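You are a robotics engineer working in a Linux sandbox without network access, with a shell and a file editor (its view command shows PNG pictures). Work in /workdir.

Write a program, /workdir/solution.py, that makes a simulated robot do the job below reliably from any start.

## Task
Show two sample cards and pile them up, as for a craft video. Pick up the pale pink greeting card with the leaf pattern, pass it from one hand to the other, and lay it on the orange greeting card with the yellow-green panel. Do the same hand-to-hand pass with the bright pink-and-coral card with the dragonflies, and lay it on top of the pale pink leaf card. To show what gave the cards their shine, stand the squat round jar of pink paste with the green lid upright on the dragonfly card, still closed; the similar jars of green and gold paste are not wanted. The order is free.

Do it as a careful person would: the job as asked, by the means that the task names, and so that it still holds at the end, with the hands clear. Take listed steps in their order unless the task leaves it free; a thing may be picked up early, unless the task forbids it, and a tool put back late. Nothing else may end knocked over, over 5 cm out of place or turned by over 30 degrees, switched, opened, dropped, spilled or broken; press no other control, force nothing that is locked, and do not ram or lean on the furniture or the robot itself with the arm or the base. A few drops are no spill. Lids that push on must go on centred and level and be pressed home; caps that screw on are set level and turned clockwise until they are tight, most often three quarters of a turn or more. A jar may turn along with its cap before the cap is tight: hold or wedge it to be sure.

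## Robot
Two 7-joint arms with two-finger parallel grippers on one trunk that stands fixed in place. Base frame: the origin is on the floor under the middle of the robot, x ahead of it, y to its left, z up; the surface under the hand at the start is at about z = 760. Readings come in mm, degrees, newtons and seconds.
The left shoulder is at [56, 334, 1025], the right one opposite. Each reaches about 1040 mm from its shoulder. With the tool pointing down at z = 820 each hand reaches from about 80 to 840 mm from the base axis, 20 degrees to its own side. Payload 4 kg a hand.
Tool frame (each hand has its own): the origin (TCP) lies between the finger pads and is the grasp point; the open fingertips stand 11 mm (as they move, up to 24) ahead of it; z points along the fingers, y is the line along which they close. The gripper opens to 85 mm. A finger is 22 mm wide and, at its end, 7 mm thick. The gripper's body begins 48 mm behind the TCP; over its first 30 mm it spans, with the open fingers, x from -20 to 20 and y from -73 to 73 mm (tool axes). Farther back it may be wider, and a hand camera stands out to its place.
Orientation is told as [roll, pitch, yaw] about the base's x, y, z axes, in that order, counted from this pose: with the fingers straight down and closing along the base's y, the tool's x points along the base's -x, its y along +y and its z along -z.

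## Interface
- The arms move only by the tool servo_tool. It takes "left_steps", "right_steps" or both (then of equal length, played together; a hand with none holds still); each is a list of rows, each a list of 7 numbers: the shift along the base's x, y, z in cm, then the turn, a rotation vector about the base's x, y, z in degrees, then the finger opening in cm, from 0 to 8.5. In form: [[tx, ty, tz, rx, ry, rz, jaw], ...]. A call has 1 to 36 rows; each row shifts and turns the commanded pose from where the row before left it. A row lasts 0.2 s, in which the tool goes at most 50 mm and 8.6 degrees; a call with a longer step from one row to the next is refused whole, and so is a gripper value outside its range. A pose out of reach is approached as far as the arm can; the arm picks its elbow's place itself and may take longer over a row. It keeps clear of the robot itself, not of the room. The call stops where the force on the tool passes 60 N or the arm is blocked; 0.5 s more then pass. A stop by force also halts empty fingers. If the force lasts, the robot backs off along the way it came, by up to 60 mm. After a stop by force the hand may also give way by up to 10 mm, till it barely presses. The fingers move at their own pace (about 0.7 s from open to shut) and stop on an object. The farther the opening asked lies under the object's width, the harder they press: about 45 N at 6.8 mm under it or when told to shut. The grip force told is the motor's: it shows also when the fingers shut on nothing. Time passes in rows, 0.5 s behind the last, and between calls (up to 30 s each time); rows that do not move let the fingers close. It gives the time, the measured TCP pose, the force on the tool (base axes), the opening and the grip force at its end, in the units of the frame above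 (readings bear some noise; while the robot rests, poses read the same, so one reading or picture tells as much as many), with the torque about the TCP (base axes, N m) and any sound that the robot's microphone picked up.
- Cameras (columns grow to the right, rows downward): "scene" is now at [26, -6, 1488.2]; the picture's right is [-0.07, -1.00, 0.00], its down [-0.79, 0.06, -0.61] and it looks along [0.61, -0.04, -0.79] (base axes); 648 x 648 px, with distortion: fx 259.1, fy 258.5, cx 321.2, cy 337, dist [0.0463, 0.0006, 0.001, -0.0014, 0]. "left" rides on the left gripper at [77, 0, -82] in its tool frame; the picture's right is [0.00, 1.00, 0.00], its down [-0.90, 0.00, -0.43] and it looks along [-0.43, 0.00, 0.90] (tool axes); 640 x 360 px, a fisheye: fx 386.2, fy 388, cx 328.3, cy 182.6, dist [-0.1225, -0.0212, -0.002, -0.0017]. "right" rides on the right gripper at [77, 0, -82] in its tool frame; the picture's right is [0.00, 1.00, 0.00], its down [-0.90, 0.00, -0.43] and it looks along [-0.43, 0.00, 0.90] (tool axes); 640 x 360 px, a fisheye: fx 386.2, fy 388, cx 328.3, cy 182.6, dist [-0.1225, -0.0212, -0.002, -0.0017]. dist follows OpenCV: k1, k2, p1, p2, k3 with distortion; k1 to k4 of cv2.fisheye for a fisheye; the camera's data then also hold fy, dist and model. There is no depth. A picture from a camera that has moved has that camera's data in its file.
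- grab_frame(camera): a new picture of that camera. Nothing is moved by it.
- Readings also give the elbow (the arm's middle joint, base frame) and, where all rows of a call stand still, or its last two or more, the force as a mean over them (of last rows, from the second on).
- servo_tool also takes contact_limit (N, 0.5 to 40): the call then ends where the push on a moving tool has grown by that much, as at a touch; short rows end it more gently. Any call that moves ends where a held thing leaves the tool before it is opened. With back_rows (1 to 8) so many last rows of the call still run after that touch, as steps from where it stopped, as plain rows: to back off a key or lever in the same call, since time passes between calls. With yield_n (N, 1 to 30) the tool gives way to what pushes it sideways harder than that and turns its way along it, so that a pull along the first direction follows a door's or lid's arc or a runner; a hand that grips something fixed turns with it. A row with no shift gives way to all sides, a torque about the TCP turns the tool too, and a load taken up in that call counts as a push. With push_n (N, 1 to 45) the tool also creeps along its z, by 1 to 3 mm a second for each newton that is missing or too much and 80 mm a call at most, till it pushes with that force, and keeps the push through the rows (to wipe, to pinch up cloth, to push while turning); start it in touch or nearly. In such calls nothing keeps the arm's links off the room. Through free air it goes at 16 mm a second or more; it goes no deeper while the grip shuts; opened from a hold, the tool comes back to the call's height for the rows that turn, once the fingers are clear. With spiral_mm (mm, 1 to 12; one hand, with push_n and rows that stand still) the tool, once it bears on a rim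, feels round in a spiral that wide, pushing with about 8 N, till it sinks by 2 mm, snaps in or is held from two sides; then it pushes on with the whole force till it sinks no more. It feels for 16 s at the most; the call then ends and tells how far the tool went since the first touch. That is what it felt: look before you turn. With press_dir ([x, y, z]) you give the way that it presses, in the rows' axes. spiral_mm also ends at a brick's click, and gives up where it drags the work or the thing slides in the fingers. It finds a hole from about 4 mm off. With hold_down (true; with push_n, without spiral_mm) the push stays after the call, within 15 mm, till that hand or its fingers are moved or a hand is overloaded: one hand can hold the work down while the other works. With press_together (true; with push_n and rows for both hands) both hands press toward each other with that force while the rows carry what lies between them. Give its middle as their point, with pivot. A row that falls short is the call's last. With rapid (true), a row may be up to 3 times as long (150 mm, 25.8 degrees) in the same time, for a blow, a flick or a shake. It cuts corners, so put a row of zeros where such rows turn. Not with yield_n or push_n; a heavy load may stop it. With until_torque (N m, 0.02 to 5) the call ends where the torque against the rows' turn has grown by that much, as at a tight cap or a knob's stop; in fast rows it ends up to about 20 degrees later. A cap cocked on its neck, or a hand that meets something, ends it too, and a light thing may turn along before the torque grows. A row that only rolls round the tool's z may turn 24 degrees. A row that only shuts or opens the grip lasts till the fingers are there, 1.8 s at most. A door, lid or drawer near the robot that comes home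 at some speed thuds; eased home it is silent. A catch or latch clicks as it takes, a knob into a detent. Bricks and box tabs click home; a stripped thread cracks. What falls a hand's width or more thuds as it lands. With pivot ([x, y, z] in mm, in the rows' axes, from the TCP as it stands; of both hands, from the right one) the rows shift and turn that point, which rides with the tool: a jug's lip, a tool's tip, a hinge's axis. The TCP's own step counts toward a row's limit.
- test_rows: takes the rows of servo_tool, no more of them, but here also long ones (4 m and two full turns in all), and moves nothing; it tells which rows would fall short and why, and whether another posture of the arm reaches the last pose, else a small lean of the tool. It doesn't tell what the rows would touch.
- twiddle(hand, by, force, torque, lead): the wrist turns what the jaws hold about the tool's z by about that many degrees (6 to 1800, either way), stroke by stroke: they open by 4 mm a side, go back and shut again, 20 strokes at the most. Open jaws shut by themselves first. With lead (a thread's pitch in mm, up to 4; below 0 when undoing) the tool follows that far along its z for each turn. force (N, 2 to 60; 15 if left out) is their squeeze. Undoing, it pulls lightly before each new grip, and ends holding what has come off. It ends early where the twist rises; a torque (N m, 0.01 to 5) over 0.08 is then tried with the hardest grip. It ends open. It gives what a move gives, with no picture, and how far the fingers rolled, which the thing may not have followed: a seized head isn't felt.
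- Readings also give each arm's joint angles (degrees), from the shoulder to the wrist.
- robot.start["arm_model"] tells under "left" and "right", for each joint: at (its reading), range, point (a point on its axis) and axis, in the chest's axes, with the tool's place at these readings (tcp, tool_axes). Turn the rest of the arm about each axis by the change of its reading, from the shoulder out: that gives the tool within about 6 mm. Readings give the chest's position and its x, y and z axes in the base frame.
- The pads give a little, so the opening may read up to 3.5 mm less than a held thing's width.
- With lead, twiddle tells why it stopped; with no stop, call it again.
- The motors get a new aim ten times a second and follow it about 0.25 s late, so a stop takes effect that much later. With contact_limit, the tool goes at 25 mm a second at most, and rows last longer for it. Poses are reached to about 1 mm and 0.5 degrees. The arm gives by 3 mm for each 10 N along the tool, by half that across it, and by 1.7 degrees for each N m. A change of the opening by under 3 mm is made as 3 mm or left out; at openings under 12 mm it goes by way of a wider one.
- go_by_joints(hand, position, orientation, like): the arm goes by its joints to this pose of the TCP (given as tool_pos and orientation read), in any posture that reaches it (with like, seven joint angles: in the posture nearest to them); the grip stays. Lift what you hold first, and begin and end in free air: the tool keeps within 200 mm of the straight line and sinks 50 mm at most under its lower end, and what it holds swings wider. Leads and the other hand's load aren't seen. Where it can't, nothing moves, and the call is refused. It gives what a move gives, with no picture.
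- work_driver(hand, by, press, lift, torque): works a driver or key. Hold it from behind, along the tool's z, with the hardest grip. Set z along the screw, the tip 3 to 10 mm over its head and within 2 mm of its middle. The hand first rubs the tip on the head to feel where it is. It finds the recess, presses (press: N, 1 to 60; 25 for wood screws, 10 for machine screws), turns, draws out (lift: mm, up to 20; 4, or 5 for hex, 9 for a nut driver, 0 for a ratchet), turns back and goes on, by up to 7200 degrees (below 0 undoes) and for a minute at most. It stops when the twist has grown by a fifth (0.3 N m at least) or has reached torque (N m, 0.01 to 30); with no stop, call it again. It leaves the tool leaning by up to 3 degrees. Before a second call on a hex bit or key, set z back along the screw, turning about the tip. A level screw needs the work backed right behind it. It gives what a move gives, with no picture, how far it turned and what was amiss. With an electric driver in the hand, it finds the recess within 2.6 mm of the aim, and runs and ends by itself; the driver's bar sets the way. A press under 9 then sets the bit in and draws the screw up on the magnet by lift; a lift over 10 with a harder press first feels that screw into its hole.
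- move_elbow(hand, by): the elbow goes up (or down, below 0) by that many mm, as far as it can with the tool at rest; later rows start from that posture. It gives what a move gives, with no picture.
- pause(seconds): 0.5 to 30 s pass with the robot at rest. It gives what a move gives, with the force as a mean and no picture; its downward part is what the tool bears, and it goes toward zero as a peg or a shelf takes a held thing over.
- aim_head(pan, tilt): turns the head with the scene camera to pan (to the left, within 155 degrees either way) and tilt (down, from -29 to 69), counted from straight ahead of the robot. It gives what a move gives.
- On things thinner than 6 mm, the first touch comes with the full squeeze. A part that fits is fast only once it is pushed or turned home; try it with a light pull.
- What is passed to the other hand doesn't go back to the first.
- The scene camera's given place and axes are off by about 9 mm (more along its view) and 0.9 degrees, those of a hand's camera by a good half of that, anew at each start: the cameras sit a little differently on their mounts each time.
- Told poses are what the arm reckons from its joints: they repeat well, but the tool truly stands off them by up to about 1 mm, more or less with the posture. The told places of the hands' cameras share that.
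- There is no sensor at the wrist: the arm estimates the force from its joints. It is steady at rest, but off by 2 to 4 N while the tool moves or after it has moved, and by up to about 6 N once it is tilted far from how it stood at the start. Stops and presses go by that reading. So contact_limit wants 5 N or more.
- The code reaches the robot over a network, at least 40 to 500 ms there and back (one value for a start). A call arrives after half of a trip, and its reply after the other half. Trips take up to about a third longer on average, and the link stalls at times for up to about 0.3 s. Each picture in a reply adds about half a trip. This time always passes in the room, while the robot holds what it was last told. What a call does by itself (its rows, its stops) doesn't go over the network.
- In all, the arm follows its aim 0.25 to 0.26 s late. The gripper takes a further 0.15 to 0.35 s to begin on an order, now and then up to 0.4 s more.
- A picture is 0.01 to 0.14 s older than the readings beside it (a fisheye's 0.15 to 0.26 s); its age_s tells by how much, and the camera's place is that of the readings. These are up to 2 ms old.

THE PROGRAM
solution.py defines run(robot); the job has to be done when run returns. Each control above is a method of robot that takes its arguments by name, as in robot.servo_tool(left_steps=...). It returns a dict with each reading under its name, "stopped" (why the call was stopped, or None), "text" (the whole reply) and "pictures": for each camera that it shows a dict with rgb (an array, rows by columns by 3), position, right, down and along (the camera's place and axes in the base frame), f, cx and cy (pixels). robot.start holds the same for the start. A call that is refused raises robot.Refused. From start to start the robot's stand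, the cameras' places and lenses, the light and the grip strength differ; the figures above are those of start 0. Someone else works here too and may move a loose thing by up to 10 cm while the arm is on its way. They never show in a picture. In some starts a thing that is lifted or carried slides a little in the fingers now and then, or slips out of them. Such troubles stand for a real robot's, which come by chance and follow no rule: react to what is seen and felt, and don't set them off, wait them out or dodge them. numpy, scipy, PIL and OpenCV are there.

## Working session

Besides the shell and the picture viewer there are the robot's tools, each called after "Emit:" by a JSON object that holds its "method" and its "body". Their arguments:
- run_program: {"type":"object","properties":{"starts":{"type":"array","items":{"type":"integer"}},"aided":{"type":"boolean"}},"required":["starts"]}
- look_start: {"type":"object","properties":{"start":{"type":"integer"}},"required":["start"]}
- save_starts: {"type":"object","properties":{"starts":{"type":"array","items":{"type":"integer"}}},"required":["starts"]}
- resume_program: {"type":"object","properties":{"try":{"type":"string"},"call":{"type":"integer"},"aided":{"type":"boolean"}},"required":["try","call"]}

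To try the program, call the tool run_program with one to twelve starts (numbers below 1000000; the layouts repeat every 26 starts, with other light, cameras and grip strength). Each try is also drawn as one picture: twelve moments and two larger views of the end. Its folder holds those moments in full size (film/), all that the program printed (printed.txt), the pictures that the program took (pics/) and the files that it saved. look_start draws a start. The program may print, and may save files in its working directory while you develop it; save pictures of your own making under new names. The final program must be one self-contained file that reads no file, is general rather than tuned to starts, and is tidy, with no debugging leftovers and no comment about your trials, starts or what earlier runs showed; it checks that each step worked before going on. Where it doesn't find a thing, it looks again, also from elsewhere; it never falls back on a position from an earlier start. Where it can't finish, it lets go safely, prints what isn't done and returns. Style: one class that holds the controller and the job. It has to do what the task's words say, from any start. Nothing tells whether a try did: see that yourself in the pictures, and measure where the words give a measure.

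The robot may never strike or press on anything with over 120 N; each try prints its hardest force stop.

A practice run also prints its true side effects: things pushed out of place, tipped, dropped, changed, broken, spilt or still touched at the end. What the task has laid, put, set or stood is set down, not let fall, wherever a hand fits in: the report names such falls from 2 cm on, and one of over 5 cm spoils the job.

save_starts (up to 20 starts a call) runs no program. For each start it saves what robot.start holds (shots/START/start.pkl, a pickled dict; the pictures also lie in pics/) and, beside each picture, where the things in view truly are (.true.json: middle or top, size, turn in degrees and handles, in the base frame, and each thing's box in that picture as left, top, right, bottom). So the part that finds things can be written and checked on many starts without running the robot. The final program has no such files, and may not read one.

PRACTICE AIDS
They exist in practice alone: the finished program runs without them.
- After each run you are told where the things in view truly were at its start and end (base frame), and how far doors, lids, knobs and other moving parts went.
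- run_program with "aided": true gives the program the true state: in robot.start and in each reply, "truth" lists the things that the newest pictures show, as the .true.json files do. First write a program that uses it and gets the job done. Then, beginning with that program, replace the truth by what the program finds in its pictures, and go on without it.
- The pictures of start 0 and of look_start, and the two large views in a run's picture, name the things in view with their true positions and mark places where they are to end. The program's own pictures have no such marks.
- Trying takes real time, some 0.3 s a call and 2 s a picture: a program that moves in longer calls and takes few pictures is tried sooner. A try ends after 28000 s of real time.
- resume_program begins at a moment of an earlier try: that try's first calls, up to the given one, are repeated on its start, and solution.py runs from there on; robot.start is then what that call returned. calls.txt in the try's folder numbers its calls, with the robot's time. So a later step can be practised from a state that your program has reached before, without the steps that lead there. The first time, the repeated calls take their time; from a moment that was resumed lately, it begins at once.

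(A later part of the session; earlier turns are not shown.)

```bash
cd /workdir; grep -A17 "^goal" runs/018_start7/log.txt | sed 's/ O\[[^]]*\]y-21t0//; s/ J\[[^]]*\]y2t0//; s/ q\[.*//; s/ D\[483[^]]*\]y0t0//' | cut -c1-120; ls runs/018_start7/pics/*left.png | tail -9
```

```text
goal (733.8 26.4 771.9 y-21.9) in_hand [-8.6 -1.3 63.8]
#45 servo 73.2 L[711,75,839] g2.4 F1
#46 pic right P[731, 22, 809]y-22t35
#47 servo 75.2 L[711,75,839] g33.2 F1
#48 pic right P[733, 27, 801]y-22t29
#49 servo 76.8 L[712,75,820] g33.2 F2
#50 pic right P[734, 23, 792]y-20t21
#51 servo 78.1 L[713,78,808] g33.2 F1
#52 pic right P[734, 23, 785]y-20t14
#53 servo 79.7 L[716,88,810] g33.2 F1
#54 pic right P[735, 24, 783]y-20t12
#55 servo 81.0 L[721,96,811] g33.2 F2
#56 pic right P[735, 24, 780]y-20t9
#57 servo 82.4 L[724,105,812] g33.2 F2
#58 pic right P[735, 25, 769]y-20t1
#59 servo 85.1 L[540,280,990] g33.2 F1
#60 pic right P[735, 25, 769]y-20t1
    match pale pink card () guess (733.8 26.4 771.9 y-21.9) -> (735.6 24.1 771.9 y-20.7) n19
--
goal (733.9 26.0 774.5 y-19.1) in_hand [-7.8  1.3 55.6]
#81 servo 118.0 R[707,-5,845] g2.8 F3
#82 pic left P[735, 25, 769]y-20t1 D[738, 29, 812]y-19t35
#83 servo 120.1 R[707,-5,845] g32.9 F4
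#84 pic left P[736, 25, 769]y-20t1 D[736, 22, 805]y-19t31
#85 servo 121.6 R[706,-6,824] g32.9 F3
#86 pic left P[736, 25, 769]y-20t1 D[737, 22, 796]y-19t22
#87 servo 123.2 R[705,-9,809] g32.9 F3
#88 pic left P[736, 25, 769]y-19t1 D[736, 20, 789]y-19t16
#89 servo 124.5 R[702,-18,812] g32.9 F1
#90 pic left P[736, 25, 769]y-19t1 D[734, 14, 790]y-19t16
#91 servo 125.9 R[699,-27,813] g32.9 F3
#92 pic left P[736, 25, 769]y-19t1 D[734, 12, 788]y-19t14
#93 servo 127.2 R[696,-36,814] g32.9 F3
#94 pic left P[736, 25, 769]y-19t1 D[733, 10, 785]y-20t12
#95 servo 130.2 R[540,-280,990] g32.9 F2
#96 pic left P[736, 25, 769]y-19t1 D[734, 12, 772]y-19t1
    match dragonfly card () guess (733.9 26.0 774.5 y-19.1) -> (731.5 13.1 774.5 y-18.7) n10
runs/018_start7/pics/096_left.png
runs/018_start7/pics/099_left.png
runs/018_start7/pics/101_left.png
runs/018_start7/pics/103_left.png
runs/018_start7/pics/105_left.png
runs/018_start7/pics/108_left.png
runs/018_start7/pics/110_left.png
runs/018_start7/pics/112_left.png
runs/018_start7/pics/114_left.png
```

```bash
cd /workdir; cat dev/main.py
```

```text
"""Pass two cards from hand to hand, pile them on the orange card and stand the pink jar on top.

Lengths are in mm, angles in degrees and colours in CIE Lab. A pose is a pair of a position and
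a rotation matrix in the base frame. A card's frame sits in the middle of its face, with x along
the long side, away from the robot, and z out of the face.
"""
import re
from contextlib import suppress
from types import SimpleNamespace

import cv2
import numpy as np
from scipy.optimize import least_squares
from scipy.spatial.transform import Rotation

HANDS = ("left", "right")
OTHER = {"left": "right", "right": "left"}
SIDE = {"left": 1, "right": -1}
TRIES = 4

TABLE = 760
TOOL_DOWN = np.diag([-1.0, 1.0, -1.0])
SHOULDER = np.array([56.0, 334.0, 1025.0])
ELBOW_UP = [0, 30, -30, 85, 15, 75, 140]
CAMERA_AT = np.array([77.0, 0.0, -82.0])
CAMERA_TILT = 25.5
FINGER_AHEAD, FINGER_WIDTH, FINGER_THICK = 24, 22, 7.5
JAWS_CARD, JAWS_JAR, JAWS_WIDE = 33, 55, 85

CARD_THICK = 2.6
JAR_HEIGHT = 40
JAR_GRIP = np.array([0.0, 0.0, -5.0])
JAR_LIFT = 39
PINCH_DEPTH = 36
LAY_TILT = 35
SHOW_AT = np.array([620.0, 0.0, TABLE + 190.0])
PATCH = 15

# Each thing: its name, its size seen from above, and the ranges of the colours that it shows.
PALE = ("pale pink card", (169, 129),
        [((58, 3, -3), (100, 10, 16)), ((52, 10, -3), (100, 26, 14)), ((55, -12, 7), (100, -1, 26))])
DRAGONFLY = ("dragonfly card", (181, 133), [((40, 28, -18), (75, 70, 4)), ((38, 26, 4), (75, 70, 27))])
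ORANGE = ("orange card", (157, 127), [((50, -30, 24), (90, 12, 70)), ((33, 15, 17), (65, 36, 45))])
JAR = ("jar of pink paste", (67, 67), [((40, -24, -5), (85, -6, 6))])
INK_PADS = ("ink pads", (86, 86), [((8, -4, -22), (45, 5, -5))])
PINK_LABEL = ((40, 3, -4), (85, 16, 7))


def turn(axis, angle):
    return Rotation.from_euler(axis, angle, degrees=True).as_matrix()


def heading(vector):
    return np.degrees(np.arctan2(vector[1], vector[0]))


def pointing(azimuth, pitch, roll=0):
    """Tool axes with the fingers at this azimuth and pitch; with no roll the camera is on top."""
    return turn("z", azimuth) @ turn("y", pitch - 90) @ TOOL_DOWN @ turn("z", 180 + roll)


def level(z):
    return np.array([0.0, 0.0, z]), np.eye(3)


def chain(first, second):
    return first[0] + first[1] @ second[0], first[1] @ second[1]


def inverse(pose):
    return -pose[1].T @ pose[0], pose[1].T


def slid(pose, along=0, across=0, angle=0):
    """The pose shifted and turned in its own plane."""
    return chain(pose, (np.array([along, across, 0.0]), turn("z", angle)))


def shifted(pose, shift):
    return pose[0] + shift, pose[1]


def backed(pose, distance, rise=0):
    """The tool pose drawn back along the fingers, and raised."""
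    return shifted(pose, np.array([0, 0, rise]) - distance * pose[1][:, 2])


def apart(first, second):
    return np.linalg.norm(first[0] - second[0])


def aimed(target, distance, axes):
    """The tool pose with these axes whose camera looks at the target from that far."""
    sight = axes @ turn("y", -CAMERA_TILT)[:, 2]
    return target - distance * sight - axes @ CAMERA_AT, axes


def balanced_lab(rgb):
    """The picture in Lab, with its greys made neutral and brought to one brightness."""
    image = cv2.GaussianBlur(rgb.astype(np.float32), (0, 0), 0.6)
    pixels = image[::3, ::3].reshape(-1, 3)
    pixels = pixels[(pixels.min(1) > 50) & (pixels.max(1) < 250)]
    cast, brightness = np.ones(3), 160
    for width in (0.25, 0.12, 0.06):
        tint = np.log(pixels / cast)
        tint -= tint.mean(1, keepdims=True)
        grey = np.abs(tint).max(1) < width
        if grey.sum() > 200:
            cast = cast * np.exp(np.median(tint[grey], axis=0))
            brightness = np.percentile(pixels[grey].mean(1), 70)
    image = np.clip(image / cast * (160 / brightness) / 255, 0, 1)
    return cv2.cvtColor(image.astype(np.float32), cv2.COLOR_RGB2Lab)


def stencil(thing, yaw, step, grow):
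    """A soft mask of the thing's outline, grown all round."""
    count = int((np.hypot(*thing.size) / 2 + 20) / step)
    x, y = np.mgrid[-count:count + 1, -count:count + 1] * step
    if thing.round:
        outside, softness = np.hypot(x, y) - thing.size[0] / 2, 4
    else:
        local = np.stack([x, y], -1) @ turn("z", yaw)[:2, :2]
        outside, softness = (np.abs(local) - thing.size / 2).max(-1), 10
    return np.clip((grow - outside) / softness + 0.5, 0, 1).astype(np.float32)


def peak(scores):
    """The best place in a map of scores, counted from its middle, and the score there."""
    i, j = np.unravel_index(scores.argmax(), scores.shape)
    if not (0 < i < scores.shape[0] - 1 and 0 < j < scores.shape[1] - 1):
        return 0.0, 0.0, 0.0
    di, dj = [(a - c) / (2 * (a - 2 * b + c) - 1e-9)
              for a, b, c in (scores[i - 1:i + 2, j], scores[i, j - 1:j + 2])]
    return i + di - scores.shape[0] // 2, j + dj - scores.shape[1] // 2, scores[i, j]


class CardShow:
    """The controller and the job. A step that fails raises RuntimeError."""

    def __init__(self, robot):
        self.robot = robot
        self.now = robot.start
        self.jaws = dict.fromkeys(HANDS, JAWS_WIDE)
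        self.mounts = {camera: np.zeros(6) for camera in HANDS + ("scene",)}
        self.pale, self.dragonfly, self.orange, self.jar, self.pads = [
            SimpleNamespace(name=name, size=np.array(size, float), round=size[0] == size[1],
                            colours=colours, pose=None, views=None, hand=None, in_hand=None)
            for name, size, colours in (PALE, DRAGONFLY, ORANGE, JAR, INK_PADS)]
        self.layers = (self.pale, self.orange), (self.dragonfly, self.pale)

    # Arms

    def pose(self, hand):
        axes = Rotation.from_euler("xyz", self.now[hand + "_orientation"], degrees=True).as_matrix()
        return np.array(self.now[hand + "_tool_pos"], float), axes @ TOOL_DOWN

    def legs(self, hand, way, stride, swing=8):
        """For each pose of the way, the rows that lead to it, so many mm and degrees a row."""
        legs, last = [], self.pose(hand)
        for pose in way:
            shift = pose[0] - last[0]
            twist = Rotation.from_matrix(pose[1] @ last[1].T).as_rotvec(degrees=True)
            count = int(max(np.linalg.norm(shift) / stride, np.linalg.norm(twist) / swing)) + 1
            legs.append([np.r_[shift / count / 10, twist / count, self.jaws[hand] / 10].tolist()] * count)
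            last = pose
        return legs

    def play(self, rows, limits):
        """Play the hands' rows together; if one of them is out of reach, end there and tell its number."""
        count = max(map(len, rows.values())) + 1
        for hand, own in rows.items():
            own += [[0.0] * 6 + [self.jaws[hand] / 10]] * (count - len(own))
        for first in range(0, count, 36):
            steps = {hand + "_steps": own[first:first + 36] for hand, own in rows.items()}
            self.now = self.robot.servo_tool(**steps, **limits)
            if self.now["stopped"] and not limits:
                raise RuntimeError(self.now["stopped"])
            if self.now["stopped"]:
                break
            short = re.search(r"out of reach\D*(\d+)", self.now["text"])
            if short:
                return first + int(short.group(1))
        return None

    def move(self, ways, stride=40, **limits):
        """Move one hand or both through the poses of their ways, as near to each as the arm comes.

        Only a move with a limit may be stopped.
        """
        legs = {hand: self.legs(hand, way, stride) for hand, way in ways.items()}
        short = self.play({hand: sum(own, []) for hand, own in legs.items()}, limits)
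        if short and not limits:
            for hand, way in ways.items():
                done = np.searchsorted(np.cumsum([len(leg) for leg in legs[hand]]), short)
                for pose in way[done:]:
                    self.play({hand: self.legs(hand, [pose], stride)[0]}, limits)

    def in_reach(self, hand, way):
        rows = sum(self.legs(hand, way, 1000, 180), [])
        return "every row is in reach" in self.robot.test_rows(**{hand + "_steps": rows})["text"]

    def grip(self, hand, opening):
        """Send the fingers to this opening and tell the gap that they come to."""
        self.jaws[hand] = opening
        self.now = self.robot.servo_tool(**{hand + "_steps": [[0.0] * 6 + [opening / 10]] * 3})
        return self.now[hand + "_finger_gap"]

    def holds(self, hand):
        return self.now[hand + "_finger_gap"] > self.jaws[hand] + 1.2

    @staticmethod
    def aside(hand):
        return np.array([480, 340 * SIDE[hand], TABLE + 280.0]), TOOL_DOWN

    @staticmethod
    def facing(hand):
        return np.array([650, 200 * SIDE[hand], TABLE + 240.0]), pointing(-10 * SIDE[hand], 70)

    @staticmethod
    def resting(hand):
        side = SIDE[hand]
        return np.array([540, 280 * side, TABLE + 230.0]), pointing(-80 * side, 20, 105 * side)

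    @staticmethod
    def watching(hand, target, azimuth=70, pitch=40, distance=320):
        """A pose from which the hand's camera looks at the target from the hand's own side."""
        side = SIDE[hand]
        axes = pointing(-azimuth * side, pitch, (100 + pitch) * side) @ turn("y", CAMERA_TILT)
        return aimed(target, distance, axes)

    # Cameras

    def look(self, camera):
        picture = self.robot.grab_frame(camera=camera)["pictures"][camera]
        u, _, vt = np.linalg.svd(np.array([picture[axis] for axis in ("right", "down", "along")], float).T)
        lens = [[picture["f"], 0, picture["cx"]], [0, picture["fy"], picture["cy"]], [0, 0, 1]]
        return SimpleNamespace(camera=camera, lab=balanced_lab(np.asarray(picture["rgb"])),
                               told=(np.array(picture["position"], float), u @ vt),
                               lens=np.array(lens, float), dist=np.array(picture["dist"], float),
                               fisheye=picture["model"] == "fisheye")

    def eye(self, view):
        """The pose of the view's camera, with the error of its mount taken out."""
        mount = self.mounts[view.camera]
        return chain(view.told, (mount[:3], Rotation.from_rotvec(mount[3:], degrees=True).as_matrix()))

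    def project(self, view, points):
        """The pixels that show these points; those far off the axis are put outside the picture."""
        place, axes = self.eye(view)
        local, k = (points - place) @ axes, view.dist
        off_axis = np.hypot(local[..., 0], local[..., 1]) + 1e-9
        angle = np.minimum(np.arctan2(off_axis, local[..., 2]), 1.15)
        if view.fisheye:
            radius = angle * np.polyval([k[3], k[2], k[1], k[0], 1], angle ** 2)
        else:
            radius = np.tan(angle) * np.polyval([k[4], k[1], k[0], 1], np.tan(angle) ** 2)
        pixels = local[..., :2] * (radius / off_axis)[..., None] * np.diag(view.lens)[:2] + view.lens[:2, 2]
        return np.where(angle[..., None] < 1.15, pixels, -99).astype(np.float32)

    def hit(self, view, pixels, plane):
        """The points where the rays of a hand camera's pixels meet the plane of a pose."""
        place, axes = self.eye(view)
        flat = cv2.fisheye.undistortPoints(np.reshape(pixels, (-1, 1, 2)).astype(float), view.lens, view.dist[:4])
        rays = np.column_stack([flat[:, 0], np.ones(len(flat))]) @ axes.T
        normal = plane[1][:, 2]
        return place + rays * ((plane[0] - place) @ normal / (rays @ normal))[:, None]

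    def flatten(self, view, image, pose, half, step=1):
        """The image as it lies on the plane of the pose: rows along its x, columns along its y."""
        along, across = [np.arange(-round(size / step), round(size / step) + 1) * step for size in half]
        points = pose[0] + along[:, None, None] * pose[1][:, 0] + across[None, :, None] * pose[1][:, 1]
        return np.atleast_3d(cv2.remap(image, self.project(view, points), None, cv2.INTER_LINEAR))

    # Finding things

    def spot(self, view, thing, middle, half, heights, step, yaws=range(-90, 90, 10)):
        """The score and the pose of the level outline that the thing's colours fill best."""
        masks = np.dstack([cv2.inRange(view.lab, *colour) / np.float32(255) for colour in thing.colours])
        kernels = {}
        for yaw in [0] if thing.round else yaws:
            inside = stencil(thing, yaw, step, 0)
            around = stencil(thing, yaw, step, 12) - inside
            if thing.round:
                inside -= stencil(thing, yaw, step, -10)
            kernels[yaw] = inside / inside.sum() - around / around.sum()
        best = (-1, None)
        for z in heights:
            origin = np.array([middle[0], middle[1], z])
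            flat = self.flatten(view, masks, (origin, np.eye(3)), half, step)
            shares = np.atleast_3d(cv2.blur(flat, (int(thing.size[0] / step),) * 2))
            all_there = np.clip(shares.min(2) / 0.025, 0, 1)
            for yaw, kernel in kernels.items():
                scores = cv2.filter2D(flat.max(2), -1, kernel, borderType=cv2.BORDER_CONSTANT) * all_there
                x, y, score = peak(scores)
                if score > best[0]:
                    best = score, (origin + [x * step, y * step, 0], turn("z", yaw))
        return best

    def search(self, thing, heights, view=None):
        """Find the thing roughly, anywhere on the table, turning the head if it isn't in sight."""
        for pan in (0, 30, -30):
            if view is None:
                self.now = self.robot.aim_head(pan=pan, tilt=48)
                view = self.look("scene")
            score, pose = self.spot(view, thing, (680, 0), (420, 700), heights, 4)
            if score > 0.45:
                thing.pose = pose
                return view
            view = None
        raise RuntimeError(f"the {thing.name} is not to be seen")

    def learn(self, card):
        """Keep patches of the card's print, by which it is followed from now on."""
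        view, half = card.views[0], np.floor(card.size / 2 - 3)
        image = cv2.GaussianBlur(self.flatten(view, view.lab, card.pose, half), (0, 0), 0.8)
        inside = np.zeros(image.shape[:2], np.uint8)
        inside[PATCH:-PATCH, PATCH:-PATCH] = 1
        contrast = cv2.GaussianBlur(image[..., 0] - image[..., 1], (0, 0), 1.5)
        corners = cv2.goodFeaturesToTrack(contrast, 20, 0.002, 19, mask=inside, blockSize=PATCH)
        corners = corners[:, 0, ::-1].astype(int)
        card.marks = corners - half
        card.patches = [image[i - PATCH:i + PATCH + 1, j - PATCH:j + PATCH + 1] for i, j in corners]

    def likeness(self, view, card, pose, reach, step):
        """For each patch, how well it fits at each shift from where the pose would have it."""
        half, span = np.floor(card.size / 2) + reach, reach + PATCH
        image = cv2.GaussianBlur(self.flatten(view, view.lab, pose, half), (0, 0), 0.8)
        maps = [cv2.matchTemplate(image[i - span:i + span + 1:step, j - span:j + span + 1:step].copy(),
                                  patch[::step, ::step].copy(), cv2.TM_CCOEFF_NORMED)
< truncated lines 331-490 >
...n."""
        if not 1.2 < self.grip(hand, 0) < 8:
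            self.grip(hand, JAWS_CARD)
            return False
        place, axes = chain(inverse(self.pose(hand)), card.pose)
        place[1] = np.sign(axes[1, 2]) * CARD_THICK / 2
        card.hand, card.in_hand = hand, (place, axes)
        return True

    def pick_up(self, card, hand):
        """Take the card at the end that overhangs its stand, while the other hand watches."""
        other, along = OTHER[hand], 13 - card.size[0] / 2
        self.jaws[hand] = JAWS_CARD
        way = []
        for _ in range(TRIES + 1):
            before = backed(self.pinch(card, hand, along, 17), 100)
            above = shifted(before, [30, 0, 90])
            self.move({hand: way + [above, before], other: [self.watching(other, card.pose[0])]})
            way = [above]
            if self.locate(card, other) > 4:
                continue
            self.move({hand: [self.pinch(card, hand, along, 17)]}, stride=15)
            if self.locate(card, other) < 8 and self.take(card, hand):
                return
            self.move({hand: [before]}, stride=20)
        raise RuntimeError(f"the {card.name} could not be taken")

    def hand_over(self, card, below):
        """Show the card and pass it to the other hand, which grips it so as to lay it down well."""
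        giver, taker = card.hand, OTHER[card.hand]
        self.jaws[taker] = JAWS_CARD
        tool, shown = self.pose(giver), chain((SHOW_AT, turn("z", -5)), inverse(card.in_hand))
        watch = {hand: self.watching(hand, SHOW_AT, 70, 30, 300) for hand in HANDS}
        self.move({taker: [watch[taker]], giver: [backed(tool, 0, 40)]}, stride=25)
        self.move({giver: [shifted(tool, [60, 0, 90]), shown]}, stride=25)
        slant = np.clip(8 - SIDE[taker] * heading(below.pose[1][:, 0]), 10, 30)
        along = -9 - (card.size[1] / 2 - PINCH_DEPTH) * np.tan(np.radians(slant))
        for _ in range(TRIES):
            self.follow(card, self.look(taker))
            grip = self.pinch(card, taker, along, slant)
            self.move({taker: [backed(grip, 85)]})
            self.move({taker: [grip]}, stride=15)
            if self.take(card, taker):
                self.grip(giver, JAWS_CARD)
                self.move({giver: [backed(self.pose(giver), 80), watch[giver]]}, stride=30)
                return
            self.move({taker: [backed(grip, 85), watch[taker]]}, stride=25)
        raise RuntimeError(f"the {card.name} could not be passed")

    @staticmethod
    def leaning(card, goal, tilt, lift=0, across=0):
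        """The card's pose when it is tilted up from the goal about its free edge, and shifted.

        While the card is steep that edge stays a little inside, so as to rest on the card below.
        """
        side, half = SIDE[card.hand], card.size[1] / 2
        across += max(tilt - 12, 0) / 4
        edge = chain(goal, (np.array([0, side * (across - half), lift]), turn("x", side * tilt)))
        return slid(edge, across=side * half)

    def carrying(self, card, goal, *how):
        """The tool pose that holds the card leaning so."""
        return chain(self.leaning(card, goal, *how), inverse(card.in_hand))

    def lowering(self, card, goal):
        """The way on which the open lower finger lets the held edge down and then slips out from under it."""
        side, half = SIDE[card.hand], card.size[1] / 2
        tool = self.carrying(card, goal, LAY_TILT)
        edges = [slid(self.leaning(card, goal, tilt), across=side * half)[0] for tilt in range(LAY_TILT, -1, -1)]
        rest = (edges[0] - tool[0]) @ tool[1]
        rest[1] = -np.sign(tool[1][2, 1]) * JAWS_CARD / 2
        tips = np.array([[x * FINGER_WIDTH / 2, y * (JAWS_CARD / 2 + FINGER_THICK), FINGER_AHEAD]
                         for x in (-1, 1) for y in (-1, 1)])
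        way = []
        for count, edge in enumerate(edges[6:]):
            axes = goal[1] @ turn("x", side * min(0.6 * count, 6)) @ goal[1].T @ tool[1]
            pose = edge - [0, 0, CARD_THICK] - axes @ rest, axes
            corners = (pose[0] + tips @ axes.T - goal[0]) @ goal[1]
            room = corners[:, 2].min() - 1
            if room < 0:
                break
            way += [pose] if count % 3 == 2 else []
        lowest = backed(pose, 0, max(-room, 0))
        under = half - (side * corners[corners[:, 2] < corners[:, 2].mean(), 1]).min()
        return way + [lowest, shifted(lowest, goal[1] @ [0, side * (under + 1), 4])]

    def place_on(self, card, below):
        """Where the card is to lie: on the one below, in reach, and with room beside the ink pads."""
        goal = below.pose[0] + [0, 0, CARD_THICK], turn("z", np.clip(heading(below.pose[1][:, 0]), -35, 35))
        if below is self.orange and self.pads.pose is not None and apart(goal, self.pads.pose) < 190:
            goal = slid(goal, across=-13 * np.sign(chain(inverse(goal), self.pads.pose)[0][1]))
        for swing in range(0, 50, 10):
            swung = slid(goal, angle=SIDE[card.hand] * swing)
            way = [self.carrying(card, swung, LAY_TILT, 16, 20), self.lowering(card, swung)[-1]]
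            if self.in_reach(card.hand, way):
                return swung
        raise RuntimeError(f"the {below.name} is out of reach")

    def hover(self, card, below):
        """Hold the card nearly level, above and beside the pile, so that the pile can be seen."""
        beside = slid(shifted(below.pose, [-60, 0, 0]), angle=-heading(below.pose[1][:, 0]) / 2)
        self.move({card.hand: [self.carrying(card, beside, 5, 150, 90)]}, stride=30)

    def put_down(self, card, goal):
        """Rest the card's free edge at the goal, let the held edge down and draw the fingers out."""
        hand = card.hand
        way = self.lowering(card, goal)
        self.move({hand: [self.carrying(card, goal, LAY_TILT, 2)]}, stride=8)
        self.grip(hand, JAWS_CARD)
        card.hand = None
        self.move({hand: way[:-1]}, stride=10)
        self.move({hand: way[-1:]}, stride=5)

    def lay(self, card, below):
        """Lay the held card on the one below, while the other hand watches."""
        hand, other = card.hand, OTHER[card.hand]
        for _ in range(TRIES):
            self.hover(card, below)
            self.move({other: [self.watching(other, below.pose[0] + [0, 0, 50], 55, 38, 330)]})
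            if self.locate(below, other) < 15:
                break
        goal = self.place_on(card, below)
        try:
            self.move({hand: [self.carrying(card, goal, LAY_TILT, lift, 20) for lift in (65, 16)]}, stride=20)
            self.follow(card, self.look(other))
            self.put_down(card, goal)
        except RuntimeError:
            if self.holds(hand):
                raise
        card.hand, card.pose = None, goal
        self.move({hand: [backed(self.pose(hand), 10, 70), self.resting(hand)]})
        self.locate(card, other)
        self.move({other: [self.resting(other)]})
        if apart(card.pose, below.pose) > 45:
            raise RuntimeError(f"the {card.name} lies askew on the {below.name}")

    # Jar

    def jar_standing(self, place):
        """The pose of the jar's lid if it stands at this place, on the pile or beside it."""
        top = self.dragonfly
        on_pile = (np.abs((place - top.pose[0]) @ top.pose[1])[:2] < top.size / 2).all()
        ground = top.pose[0][2] if on_pile else self.orange.pose[0][2] - CARD_THICK
        return np.append(place[:2], ground + JAR_HEIGHT), np.eye(3)

    def jar_path(self, place):
        """Points from above this grip to above the top card, round the ink pads and so low that a slip does no harm."""
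        start = np.append(place[:2], self.orange.pose[0][2] - CARD_THICK + JAR_HEIGHT + JAR_LIFT) + JAR_GRIP
        points = np.linspace(start, np.append(self.dragonfly.pose[0][:2], start[2]), 9)
        if self.pads.pose is not None:
            away = (points - self.pads.pose[0]) * [1, 1, 0]
            distance = np.linalg.norm(away, axis=1)
            gone = np.linalg.norm(points - start, axis=1)
            room = np.minimum(np.minimum(distance[0] + 0.4 * gone, distance[-1] + 0.4 * gone[::-1]), 125)
            points += away * np.maximum(room / distance - 1, 0)[:, None]
        return points

    def jar_grip(self, hand):
        """The steepest grip across the jar's lid with which the arm has reach to spare all the way."""
        place = self.jar.pose[0] + JAR_GRIP
        azimuth = np.clip(heading(place - SHOULDER * [1, SIDE[hand], 1]), -12, 12)
        for pitch in range(56, 27, -4):
            axes = pointing(azimuth, pitch)
            way = [(point + [6, 0, 0], axes) for point in [place, *self.jar_path(place)]]
            if self.in_reach(hand, [backed((place, axes), 130, 20)] + way):
                return place, axes
        raise RuntimeError("the jar is out of reach")

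    def see_jar_and_pile(self, hand, reach=130):
        """Measure the jar, and the top card if it shows too; False if the jar doesn't."""
        view = self.look(hand)
        match = self.match(view, self.dragonfly, self.dragonfly.pose, 110, 20)
        if match and apart(match.pose, self.dragonfly.pose) > 6:
            self.dragonfly.pose = match.pose
        if not self.locate_jar(view, reach):
            return False
        self.jar.pose = self.jar_standing(self.jar.pose[0])
        return self.locate_jar(view, 70)

    def take_jar(self, hand):
        """Come up to the jar in stages, looking each time, and grip it."""
        for _ in range(TRIES + 2):
            grip = self.jar_grip(hand)
            for distance in (130, 50):
                self.move({hand: [backed(grip, distance, distance / 6)]})
                if not self.see_jar_and_pile(hand):
                    self.move({hand: [backed(grip, 130, 100)]})
                    if not self.see_jar_and_pile(hand, 220):
                        self.move({hand: [self.facing(hand)]})
                        self.search(self.jar, [self.jar.pose[0][2]])
                    break
                if apart(shifted(self.jar.pose, JAR_GRIP), grip) > distance / 6:
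                    break
            else:
                grip = self.jar.pose[0] + JAR_GRIP, grip[1]
                self.move({hand: [grip]}, stride=8, contact_limit=8)
                if apart(self.pose(hand), grip) < 6 and 62 < self.grip(hand, JAWS_JAR) < 74:
                    return
                self.grip(hand, JAWS_WIDE)
            self.move({hand: [backed(grip, 130, 22)]})
        raise RuntimeError("the jar could not be taken")

    def carry_jar(self, hand):
        """Carry the jar to the middle of the top card; False if it slips out or is stopped on the way."""
        place, axes = self.pose(hand)
        try:
            self.move({hand: [(point, axes) for point in self.jar_path(place)]}, stride=15)
        except RuntimeError:
            return False
        return self.holds(hand)

    def set_down_jar(self, hand):
        """Lower the jar, if it is still held, till it stands; then let go and draw back."""
        place, axes = self.pose(hand)
        self.jar.pose = self.jar_standing(place)
        stand = self.jar.pose[0] + JAR_GRIP, axes
        if self.holds(hand):
            self.move({hand: [backed(stand, 0, -8)]}, stride=3, contact_limit=6)
        self.grip(hand, JAWS_WIDE)
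        self.move({hand: [backed(self.pose(hand), 60, 20), backed(stand, 130, 80)]}, stride=25)

    def stand_jar(self):
        """Stand the jar on the top card, taking it anew if it slips or ends off the middle."""
        path = self.jar_path(self.jar.pose[0])
        hand = min(HANDS, key=lambda hand: np.linalg.norm(path - SHOULDER * [1, SIDE[hand], 1], axis=1).max())
        self.jaws[hand] = JAWS_WIDE
        upright = self.resting(hand)[0] + [60, 0, 10], pointing(70 * SIDE[hand], 90)
        self.move({hand: [upright, self.facing(hand)]})
        for _ in range(TRIES + 2):
            self.take_jar(hand)
            carried = self.carry_jar(hand)
            self.set_down_jar(hand)
            if self.see_jar_and_pile(hand) and carried:
                if apart(self.jar.pose, shifted(self.dragonfly.pose, [0, 0, JAR_HEIGHT])) < 25:
                    self.move({hand: [self.facing(hand)]})
                    return
        raise RuntimeError("the jar could not be set down on the card")

    # The job

    def unwind(self):
        """Bring an arm that starts with its shoulder turned over into the usual posture."""
        for hand in HANDS:
            for rise in (0, 50, 100):
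                if self.now[hand + "_joint angles"][1] < 0:
                    place = backed(self.aside(hand), rise)[0].tolist()
                    with suppress(self.robot.Refused):
                        self.now = self.robot.go_by_joints(hand=hand, position=place, orientation=[0, 0, 0],
                                                           like=ELBOW_UP)

    def let_go(self):
        """Lay a card that is still held on the pile, open both hands and draw them back."""
        for card, below in self.layers:
            if card.hand and self.holds(card.hand):
                hand, other = card.hand, OTHER[card.hand]
                with suppress(RuntimeError, self.robot.Refused):
                    self.grip(other, JAWS_CARD)
                    self.move({other: [backed(self.pose(other), 80), self.resting(other)]})
                    self.move({hand: [backed(self.pose(hand), 0, 70)]}, stride=20)
                    self.hover(card, below)
                    goal = self.place_on(card, below)
                    self.move({hand: [self.carrying(card, goal, LAY_TILT, 65, 20)]}, stride=20)
                    self.put_down(card, goal)
        for hand in HANDS:
            with suppress(RuntimeError, self.robot.Refused):
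                self.grip(hand, JAWS_CARD if self.jaws[hand] <= JAWS_CARD else JAWS_WIDE)
                self.move({hand: [backed(self.pose(hand), 70), backed(self.pose(hand), 70, 80)]}, stride=20)

    def run(self):
        to_do = ["pass the pale pink card and lay it on the orange card",
                 "pass the dragonfly card and lay it on the pale pink card",
                 "stand the jar of pink paste on the dragonfly card"]
        try:
            self.unwind()
            self.survey()
            hands = HANDS if self.pale.pose[0][1] > self.dragonfly.pose[0][1] else HANDS[::-1]
            for (card, below), hand in zip(self.layers, hands):
                self.pick_up(card, hand)
                self.hand_over(card, below)
                self.lay(card, below)
                to_do.pop(0)
            self.stand_jar()
        except (RuntimeError, self.robot.Refused) as error:
            self.let_go()
            print(f"Stopped: {error}. Not done: {'; '.join(to_do)}.")
        else:
            print("Done: both cards are passed and piled up, and the jar stands on top.")


def run(robot):
    CardShow(robot).run()
```

```bash
cd /workdir; cat dev/trace.py; echo ------; cat dev/dbg_lay.py; echo ------; cat dev/summ.py; ls dev runs
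```

```text
# ---- practice-only tracing ----
import time as _time, traceback as _tb, pickle as _pk
_LOG=open('log.txt','w')
print_=print
def _log(*a): print_(*a,file=_LOG,flush=True)
def _p(pose): return 'None' if pose is None else '(%.1f %.1f %.1f y%.1f)'%(*pose[0],heading(pose[1][:,0]))
_NAMES={'pale pink greeting card':'P','dragonfly greeting card':'D','orange greeting card':'O','pink mousse jar':'J'}
class _Robot:
    def __init__(s,r): s._r=r; s.start=r.start; s.Refused=r.Refused; s.n=0
    def __getattr__(s,name):
        f=getattr(s._r,name)
        def call(**k):
            r=f(**k); s.n+=1
            if name=='grab_frame':
                seen={}
                for t in r.get('truth',[]):
                    if t['name'] in _NAMES: seen.setdefault(_NAMES[t['name']],t)
                _log(f'#{s.n} pic',k['camera'],*[f"{n}{[int(x) for x in t['centre']]}y{t['yaw']+90:.0f}t{t['tilt']}" for n,t in seen.items()])
            elif name=='test_rows': _log(f'#{s.n} test',r['text'][:150])
            else:
                hs=[h for h in HANDS if h+'_steps' in k or k.get('hand')==h]
                _log(f'#{s.n}',name[:5],r['time_s'],*[f"{h[0].upper()}{np.round(r[h+'_tool_pos']).astype(int).tolist()} g{r[h+'_finger_gap']} F{np.linalg.norm(r[h+'_ft_force']):.0f} q{np.round(r[h+'_joint angles']).astype(int).tolist()}".replace(', ',',') for h in hs],
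                     'STOP '+r['stopped'] if r['stopped'] else '',*['NOTE '+x for x in r['text'].split('\n') if 'reach' in x or 'sound' in x or 'heard' in x])
            return r
        return call
def _wrap(name,show):
    f=getattr(CardShow,name)
    def g(self,*a,**k):
        if show is None: _log('==',name,*[getattr(x,'name',x) for x in a if isinstance(x,(str,SimpleNamespace))])
        r=f(self,*a,**k)
        if show: _log('   ',name,show(self,a,r))
        return r
    setattr(CardShow,name,g)
_wrap('spot',lambda s,a,r:f'{a[1].name} {r[0]:.2f} {_p(r[1])}')
_wrap('calibrate',lambda s,a,r:f"{np.round(r[0],1)} rms {r[1]:.2f} {np.round(s.mounts['left'],1)} {np.round(s.mounts['right'],1)}")
_m=CardShow.match
def _match(self,view,card,pose,*a):
    r=_m(self,view,card,pose,*a)
    if len(a)<3: _log('    match',card.name,a,'guess',_p(pose),'->',_p(r.pose)+' n%d'%r.good.sum() if r else None)
    return r
CardShow.match=_match
for _n in('survey','pick_up','hand_over','lay','take_jar','stand_jar','let_go','put_down','carry_jar','set_down_jar','push_home'):
    if hasattr(CardShow,_n): _wrap(_n,None)
def print(*a): _log('PRINT',*a); print_(*a)
_run=run
def run(robot):
    try: _run(_Robot(robot))
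    except Exception as e:
        _log('CRASH',_tb.format_exc()); print_('CRASH',repr(e)[:200])
------

def _put(self,card,goal):
    hand=card.hand; o=OTHER[hand]; way=self.lowering(card,goal); _log('goal',_p(goal),'in_hand',card.in_hand[0].round(1))
    self.move({hand:[self.carrying(card,goal,LAY_TILT,2)]},stride=8); self.look(o)
    self.grip(hand,JAWS_CARD); card.hand=None; self.look(o)
    n=len(way)//2
    self.move({hand:way[:n]},stride=10); self.look(o)
    self.move({hand:way[n:-1]},stride=10); self.look(o)
    for t in (.33,.67,1):
        self.move({hand:[(way[-2][0]*(1-t)+way[-1][0]*t,way[-1][1])]},stride=5); self.look(o)
CardShow.put_down=_put
CardShow.stand_jar=lambda s:None
------
import re,glob,sys,numpy as np
def R(a): a=np.radians(a); return np.array([[np.cos(a),-np.sin(a)],[np.sin(a),np.cos(a)]])
for f in sorted(glob.glob(f'/workdir/runs/{sys.argv[1]}_*/log.txt')):
    L=open(f).read().split('\n'); out=[]; last={}; sec=''
    for i,l in enumerate(L):
        if l.startswith('=='): sec=l.split()[1]
        for k,c,y in re.findall(r' ([PDOJ])\[(.*?)\]y(-?\d+)',l if ' pic ' in l else ''): last[k]=np.array(c.split(',')+[y],float)
        m=re.match(r'    match (pale|dragonfly).*guess \((\S+) (\S+) (\S+) y(\S+)\) -> (None|\((\S+) (\S+) (\S+) y(\S+)\) n(\d+))',l)
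        if m and sec in('hand_over','lay','put_down'):
            out.append(m[1][0]+(':None' if m[6]=='None' else ':%d,%d,%d,%dn%s'%(*(np.array(m.groups()[6:10],float)-np.array(m.groups()[1:5],float)).round(),m[11])))
    q=np.array([eval(x) for x in re.findall(r' q(\[.*?\])','\n'.join(L))])
    marg=np.minimum(q-[-175,-126,-175,2,-175,-117,-175],[175,126,175,145,175,117,175]-q).min(0)
    F=max(map(int,re.findall(r' F(\d+) ','\n'.join(L))))
    rel=' '.join('%s%s'%(k,(R(21)@(last[k][:2]-last['O'][:2])).round().astype(int).tolist()+[int(last[k][3])]) for k in 'PDJ' if k in last and 'O' in last).replace(', ',',')
    print(f.split('/')[-2],'rms',*re.findall(r'rms (\S+)','\n'.join(L))[1::2],'F',F,'marg',marg.tolist(),rel,'|',*out)
    for l in L:
        if re.search('NOTE|CRASH|Stopped|fall short',l) or ('STOP' in l and 'changed by as much' not in l): print('     ',re.sub(r' q\[.*?\]','',l)[:260])
dev:
base.py
cam.py
data.py
dbg_lay.py
e1.py
e2.py
e3.py
e4.py
e5.py
k2.py
k3.py
k4.py
kin.py
main.py
main_v1.py
main_v2.py
mktex.py
mock.py
replay.py
summ.py
t_focal.py
t_label.py
t_watch.py
tex.pkl
trace.py
vis.py

runs:
003_start3
004_start3
005_start3
006_start0
006_start1
006_start2
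007_start0
007_start1
007_start2
007_start4
008_start10
008_start11
008_start12
008_start5
008_start6
008_start7
008_start8
008_start9
009_start25
010_start13
010_start14
010_start25
011_start13
011_start15
011_start25
012_start10
012_start16
012_start17
012_start18
012_start19
012_start20
012_start21
012_start22
015_start10
015_start12
015_start22
015_start3
015_start54
016_start4
016_start54
016_start6
017_start0
017_start54
017_start6
017_start7
018_start7
```

```bash
cd /workdir; sed -n 325,495p dev/main.py
```

```text
        """For each patch, how well it fits at each shift from where the pose would have it."""
        half, span = np.floor(card.size / 2) + reach, reach + PATCH
        image = cv2.GaussianBlur(self.flatten(view, view.lab, pose, half), (0, 0), 0.8)
        maps = [cv2.matchTemplate(image[i - span:i + span + 1:step, j - span:j + span + 1:step].copy(),
                                  patch[::step, ::step].copy(), cv2.TM_CCOEFF_NORMED)
                for (i, j), patch in zip((card.marks + half).astype(int), card.patches)]
        return np.nan_to_num(np.array(maps))

    def match(self, view, card, pose, reach=30, swing=8, slack=2.5):
        """Find the card's print near the pose and in its plane; None if too few patches agree."""
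        votes = []
        for angle in range(-swing, swing + 1, 4):
            maps = np.clip(self.likeness(view, card, slid(pose, angle=angle), reach, 2), 0, 1)
            along, across, score = peak(cv2.GaussianBlur((maps ** 3).mean(0), (0, 0), 0.8))
            votes.append((score, slid(slid(pose, angle=angle), 2 * along, 2 * across)))
        pose = max(votes, key=lambda vote: vote[0])[1]
        for _ in range(2):
            peaks = np.array([peak(scores) for scores in self.likeness(view, card, pose, 7, 1)])
            found, good = card.marks + peaks[:, :2], peaks[:, 2] > 0.6
            if good.sum() < 5:
                return None

            def misfit(change):
                return card.marks @ turn("z", change[2])[:2, :2].T + change[:2] - found

            fit = least_squares(lambda change: misfit(change)[good].ravel(), np.zeros(3), loss="cauchy").x
            good &= np.linalg.norm(misfit(fit), axis=1) < slack
            pixels = self.project(view, pose[0] + found @ pose[1][:, :2].T)
            pose = slid(pose, *fit)
        return SimpleNamespace(view=view, pose=pose, pixels=pixels, good=good) if good.sum() >= 5 else None

    def calibrate(self, views, cards, slack):
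        """Fit the hand cameras' mounts and the cards' heights so that all views agree.

        Returns the heights and how far the views still disagree.
        """
        matches = [[self.match(view, card, card.pose, 44, 4, slack) for view in views] for card in cards]
        matches = [[match for match in own if match] for own in matches]
        if min(map(len, matches)) < 3:
            return [card.pose[0][2] for card in cards], np.inf
        usual_error = np.tile([12, 12, 16, 1.2, 1.2, 1.2], 2)

        def spread(values):
            self.mounts.update(left=values[:6], right=values[6:12])
            misses = [values[:12] / usual_error]
            for z, own in zip(values[12:], matches):
                points = np.array([self.hit(match.view, match.pixels, level(z))[:, :2] for match in own])
                good = np.array([match.good for match in own])
                mean = (points * good[..., None]).sum(0) / np.maximum(good.sum(0), 1)[:, None]
                misses.append((points - mean)[good].ravel())
            return np.concatenate(misses)

        start = np.r_[self.mounts["left"], self.mounts["right"], [card.pose[0][2] for card in cards]]
        fit = least_squares(spread, start, loss="soft_l1", f_scale=0.7, x_scale="jac").x
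        return fit[12:], np.sqrt(np.mean(spread(fit) ** 2))

    def outline(self, card, heights):
        """Put the card's pose right by its coloured outline in its view from above, if it shows."""
        score, pose = self.spot(card.views[0], card, card.pose[0], (220, 220), heights, 3)
        if score > 0.45:
            yaws = heading(pose[1][:, 0]) + np.arange(-7, 7.1, 0.5)
            card.pose = self.spot(card.views[0], card, pose[0], (130, 130), [pose[0][2]], 1.5, yaws)[1]
        return score > 0.45

    def tour(self):
        """Look at the things from all round with both hands, which also winds the wrists for the job.

        Returns all the views. Each thing keeps the two that show it from above, the nearer one first.
        """
        views, stands = [], [self.pale, self.dragonfly]
        for things, azimuth, lean, aside in ((stands, 180, 0, 0), (stands, 90, 25, 0), (stands, 0, 15, 0),
                                             ([self.orange], 0, 30, -60), ([self.jar], 0, 40, 0),
                                             (stands, -90, 0, 0)):
            middle = np.mean([thing.pose[0] for thing in things], axis=0) + [0, aside, 0]
            self.move({hand: [aimed(middle + [0, 132 * side, 0], 290, pointing(-azimuth * side, 90 - lean))]
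                       for hand, side in SIDE.items()})
            views += [self.look(hand) for hand in HANDS]
            for thing in things if azimuth in (180, 0) else []:
                thing.views = sorted(views[-2:], key=lambda view: apart(view.told, thing.pose))
                if thing is not self.jar:
                    self.outline(thing, range(TABLE, TABLE + 150, 10))
        self.move({hand: [self.watching(hand, middle + [30, 86 * side, 0], 75, 35)]
                   for hand, side in SIDE.items()})
        return views + [self.look(hand) for hand in HANDS]

    def measure(self, views):
        """Learn the cards' prints, calibrate the cameras and measure each thing; False if the views disagree."""
        cards = [self.pale, self.dragonfly, self.orange]
        for slack in (5, 2.5):
            for card in cards:
                self.learn(card)
            heights, disagreement = self.calibrate(views, cards, slack)
            if not all(self.outline(card, [z]) for card, z in zip(cards, heights)):
                return False
        for card in cards:
            self.learn(card)
        self.jar.pose = self.jar_standing(self.jar.pose[0])
        any(self.locate_jar(view, 180) for view in self.jar.views)
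        mat = self.orange.pose[0] - [0, 0, CARD_THICK]
        spots = [self.spot(view, self.pads, mat, (250, 250), [mat[2] + 35], 3) for view in self.jar.views]
        score, pose = max(spots, key=lambda spot: spot[0])
        self.pads.pose = pose if score > 0.25 else None
        return disagreement < 2.5

    def survey(self):
        """Find everything, first roughly with the head's camera and then closely with the hands'."""
        for _ in range(TRIES):
            self.move({hand: [self.aside(hand)] for hand in HANDS})
            view = None
            for thing in (self.pale, self.dragonfly, self.orange, self.jar):
                view = self.search(thing, range(TABLE, TABLE + 160, 20), view)
            if self.measure(self.tour()):
                self.move({hand: [self.resting(hand)] for hand in HANDS})
                return
            self.mounts.update(left=np.zeros(6), right=np.zeros(6))
            self.move({hand: [(self.aside(hand)[0], pointing(azimuth * side, 90)) for azimuth in (90, 0, -90)]
                       for hand, side in SIDE.items()})
        raise RuntimeError("the views of the cards disagree")

    def locate(self, card, hand):
        """Measure anew where a lying card is, with this hand's camera; tell how far it has gone."""
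        before = card.pose
        for azimuth in (None, 60, 80):
            if azimuth:
                self.search(card, [before[0][2]])
                self.move({hand: [self.watching(hand, card.pose[0], azimuth, 38, 340)]})
            view = self.look(hand)
            guess = card.pose[0], before[1]
            match = self.match(view, card, guess) or self.match(view, card, guess, 120, 40)
            if match:
                card.pose = match.pose
                return apart(before, card.pose) + abs(heading(before[1].T @ card.pose[1][:, 0]))
        raise RuntimeError(f"the {card.name} is not to be seen")

    def follow(self, card, view):
        """Make sure that the card is still held, and measure how it sits in the fingers."""
        if not self.holds(card.hand):
            raise RuntimeError(f"the {card.name} has slipped out of the fingers")
        tool = self.pose(card.hand)
        card.pose = chain(tool, card.in_hand)
        match = self.match(view, card, card.pose) or self.match(view, card, card.pose, 60, 40)
        if match:
            card.pose, card.in_hand = match.pose, chain(inverse(tool), match.pose)

    def locate_jar(self, view, reach=130):
        """Measure where the jar is in a hand's view; False if no pink-labelled green lid shows."""
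        x, y, z = self.jar.pose[0]
        score, pose = self.spot(view, self.jar, (x, y), (reach, reach), [z], 1.5)
        label = self.flatten(view, cv2.inRange(view.lab, *PINK_LABEL), pose, (22, 22))
        if score < 0.45 or label.mean() / 255 < 0.04:
            return False
        self.jar.pose = pose
        return True

    # Cards

    @staticmethod
    def pinch(card, hand, along, slant):
        """The tool pose that takes the card by its faces at the long edge on the hand's side."""
        side = SIDE[hand]
        tip = np.array([along, side * (card.size[1] / 2 - PINCH_DEPTH), -CARD_THICK / 2])
        return backed(chain(card.pose, (tip, pointing(-side * (90 - slant), 0, 90 * side))), FINGER_AHEAD)

    def take(self, card, hand):
        """Shut the fingers on the card; if it isn't between them, open them again."""
        if not 1.2 < self.grip(hand, 0) < 8:
            self.grip(hand, JAWS_CARD)
            return False
        place, axes = chain(inverse(self.pose(hand)), card.pose)
        place[1] = np.sign(axes[1, 2]) * CARD_THICK / 2
        card.hand, card.in_hand = hand, (place, axes)
```

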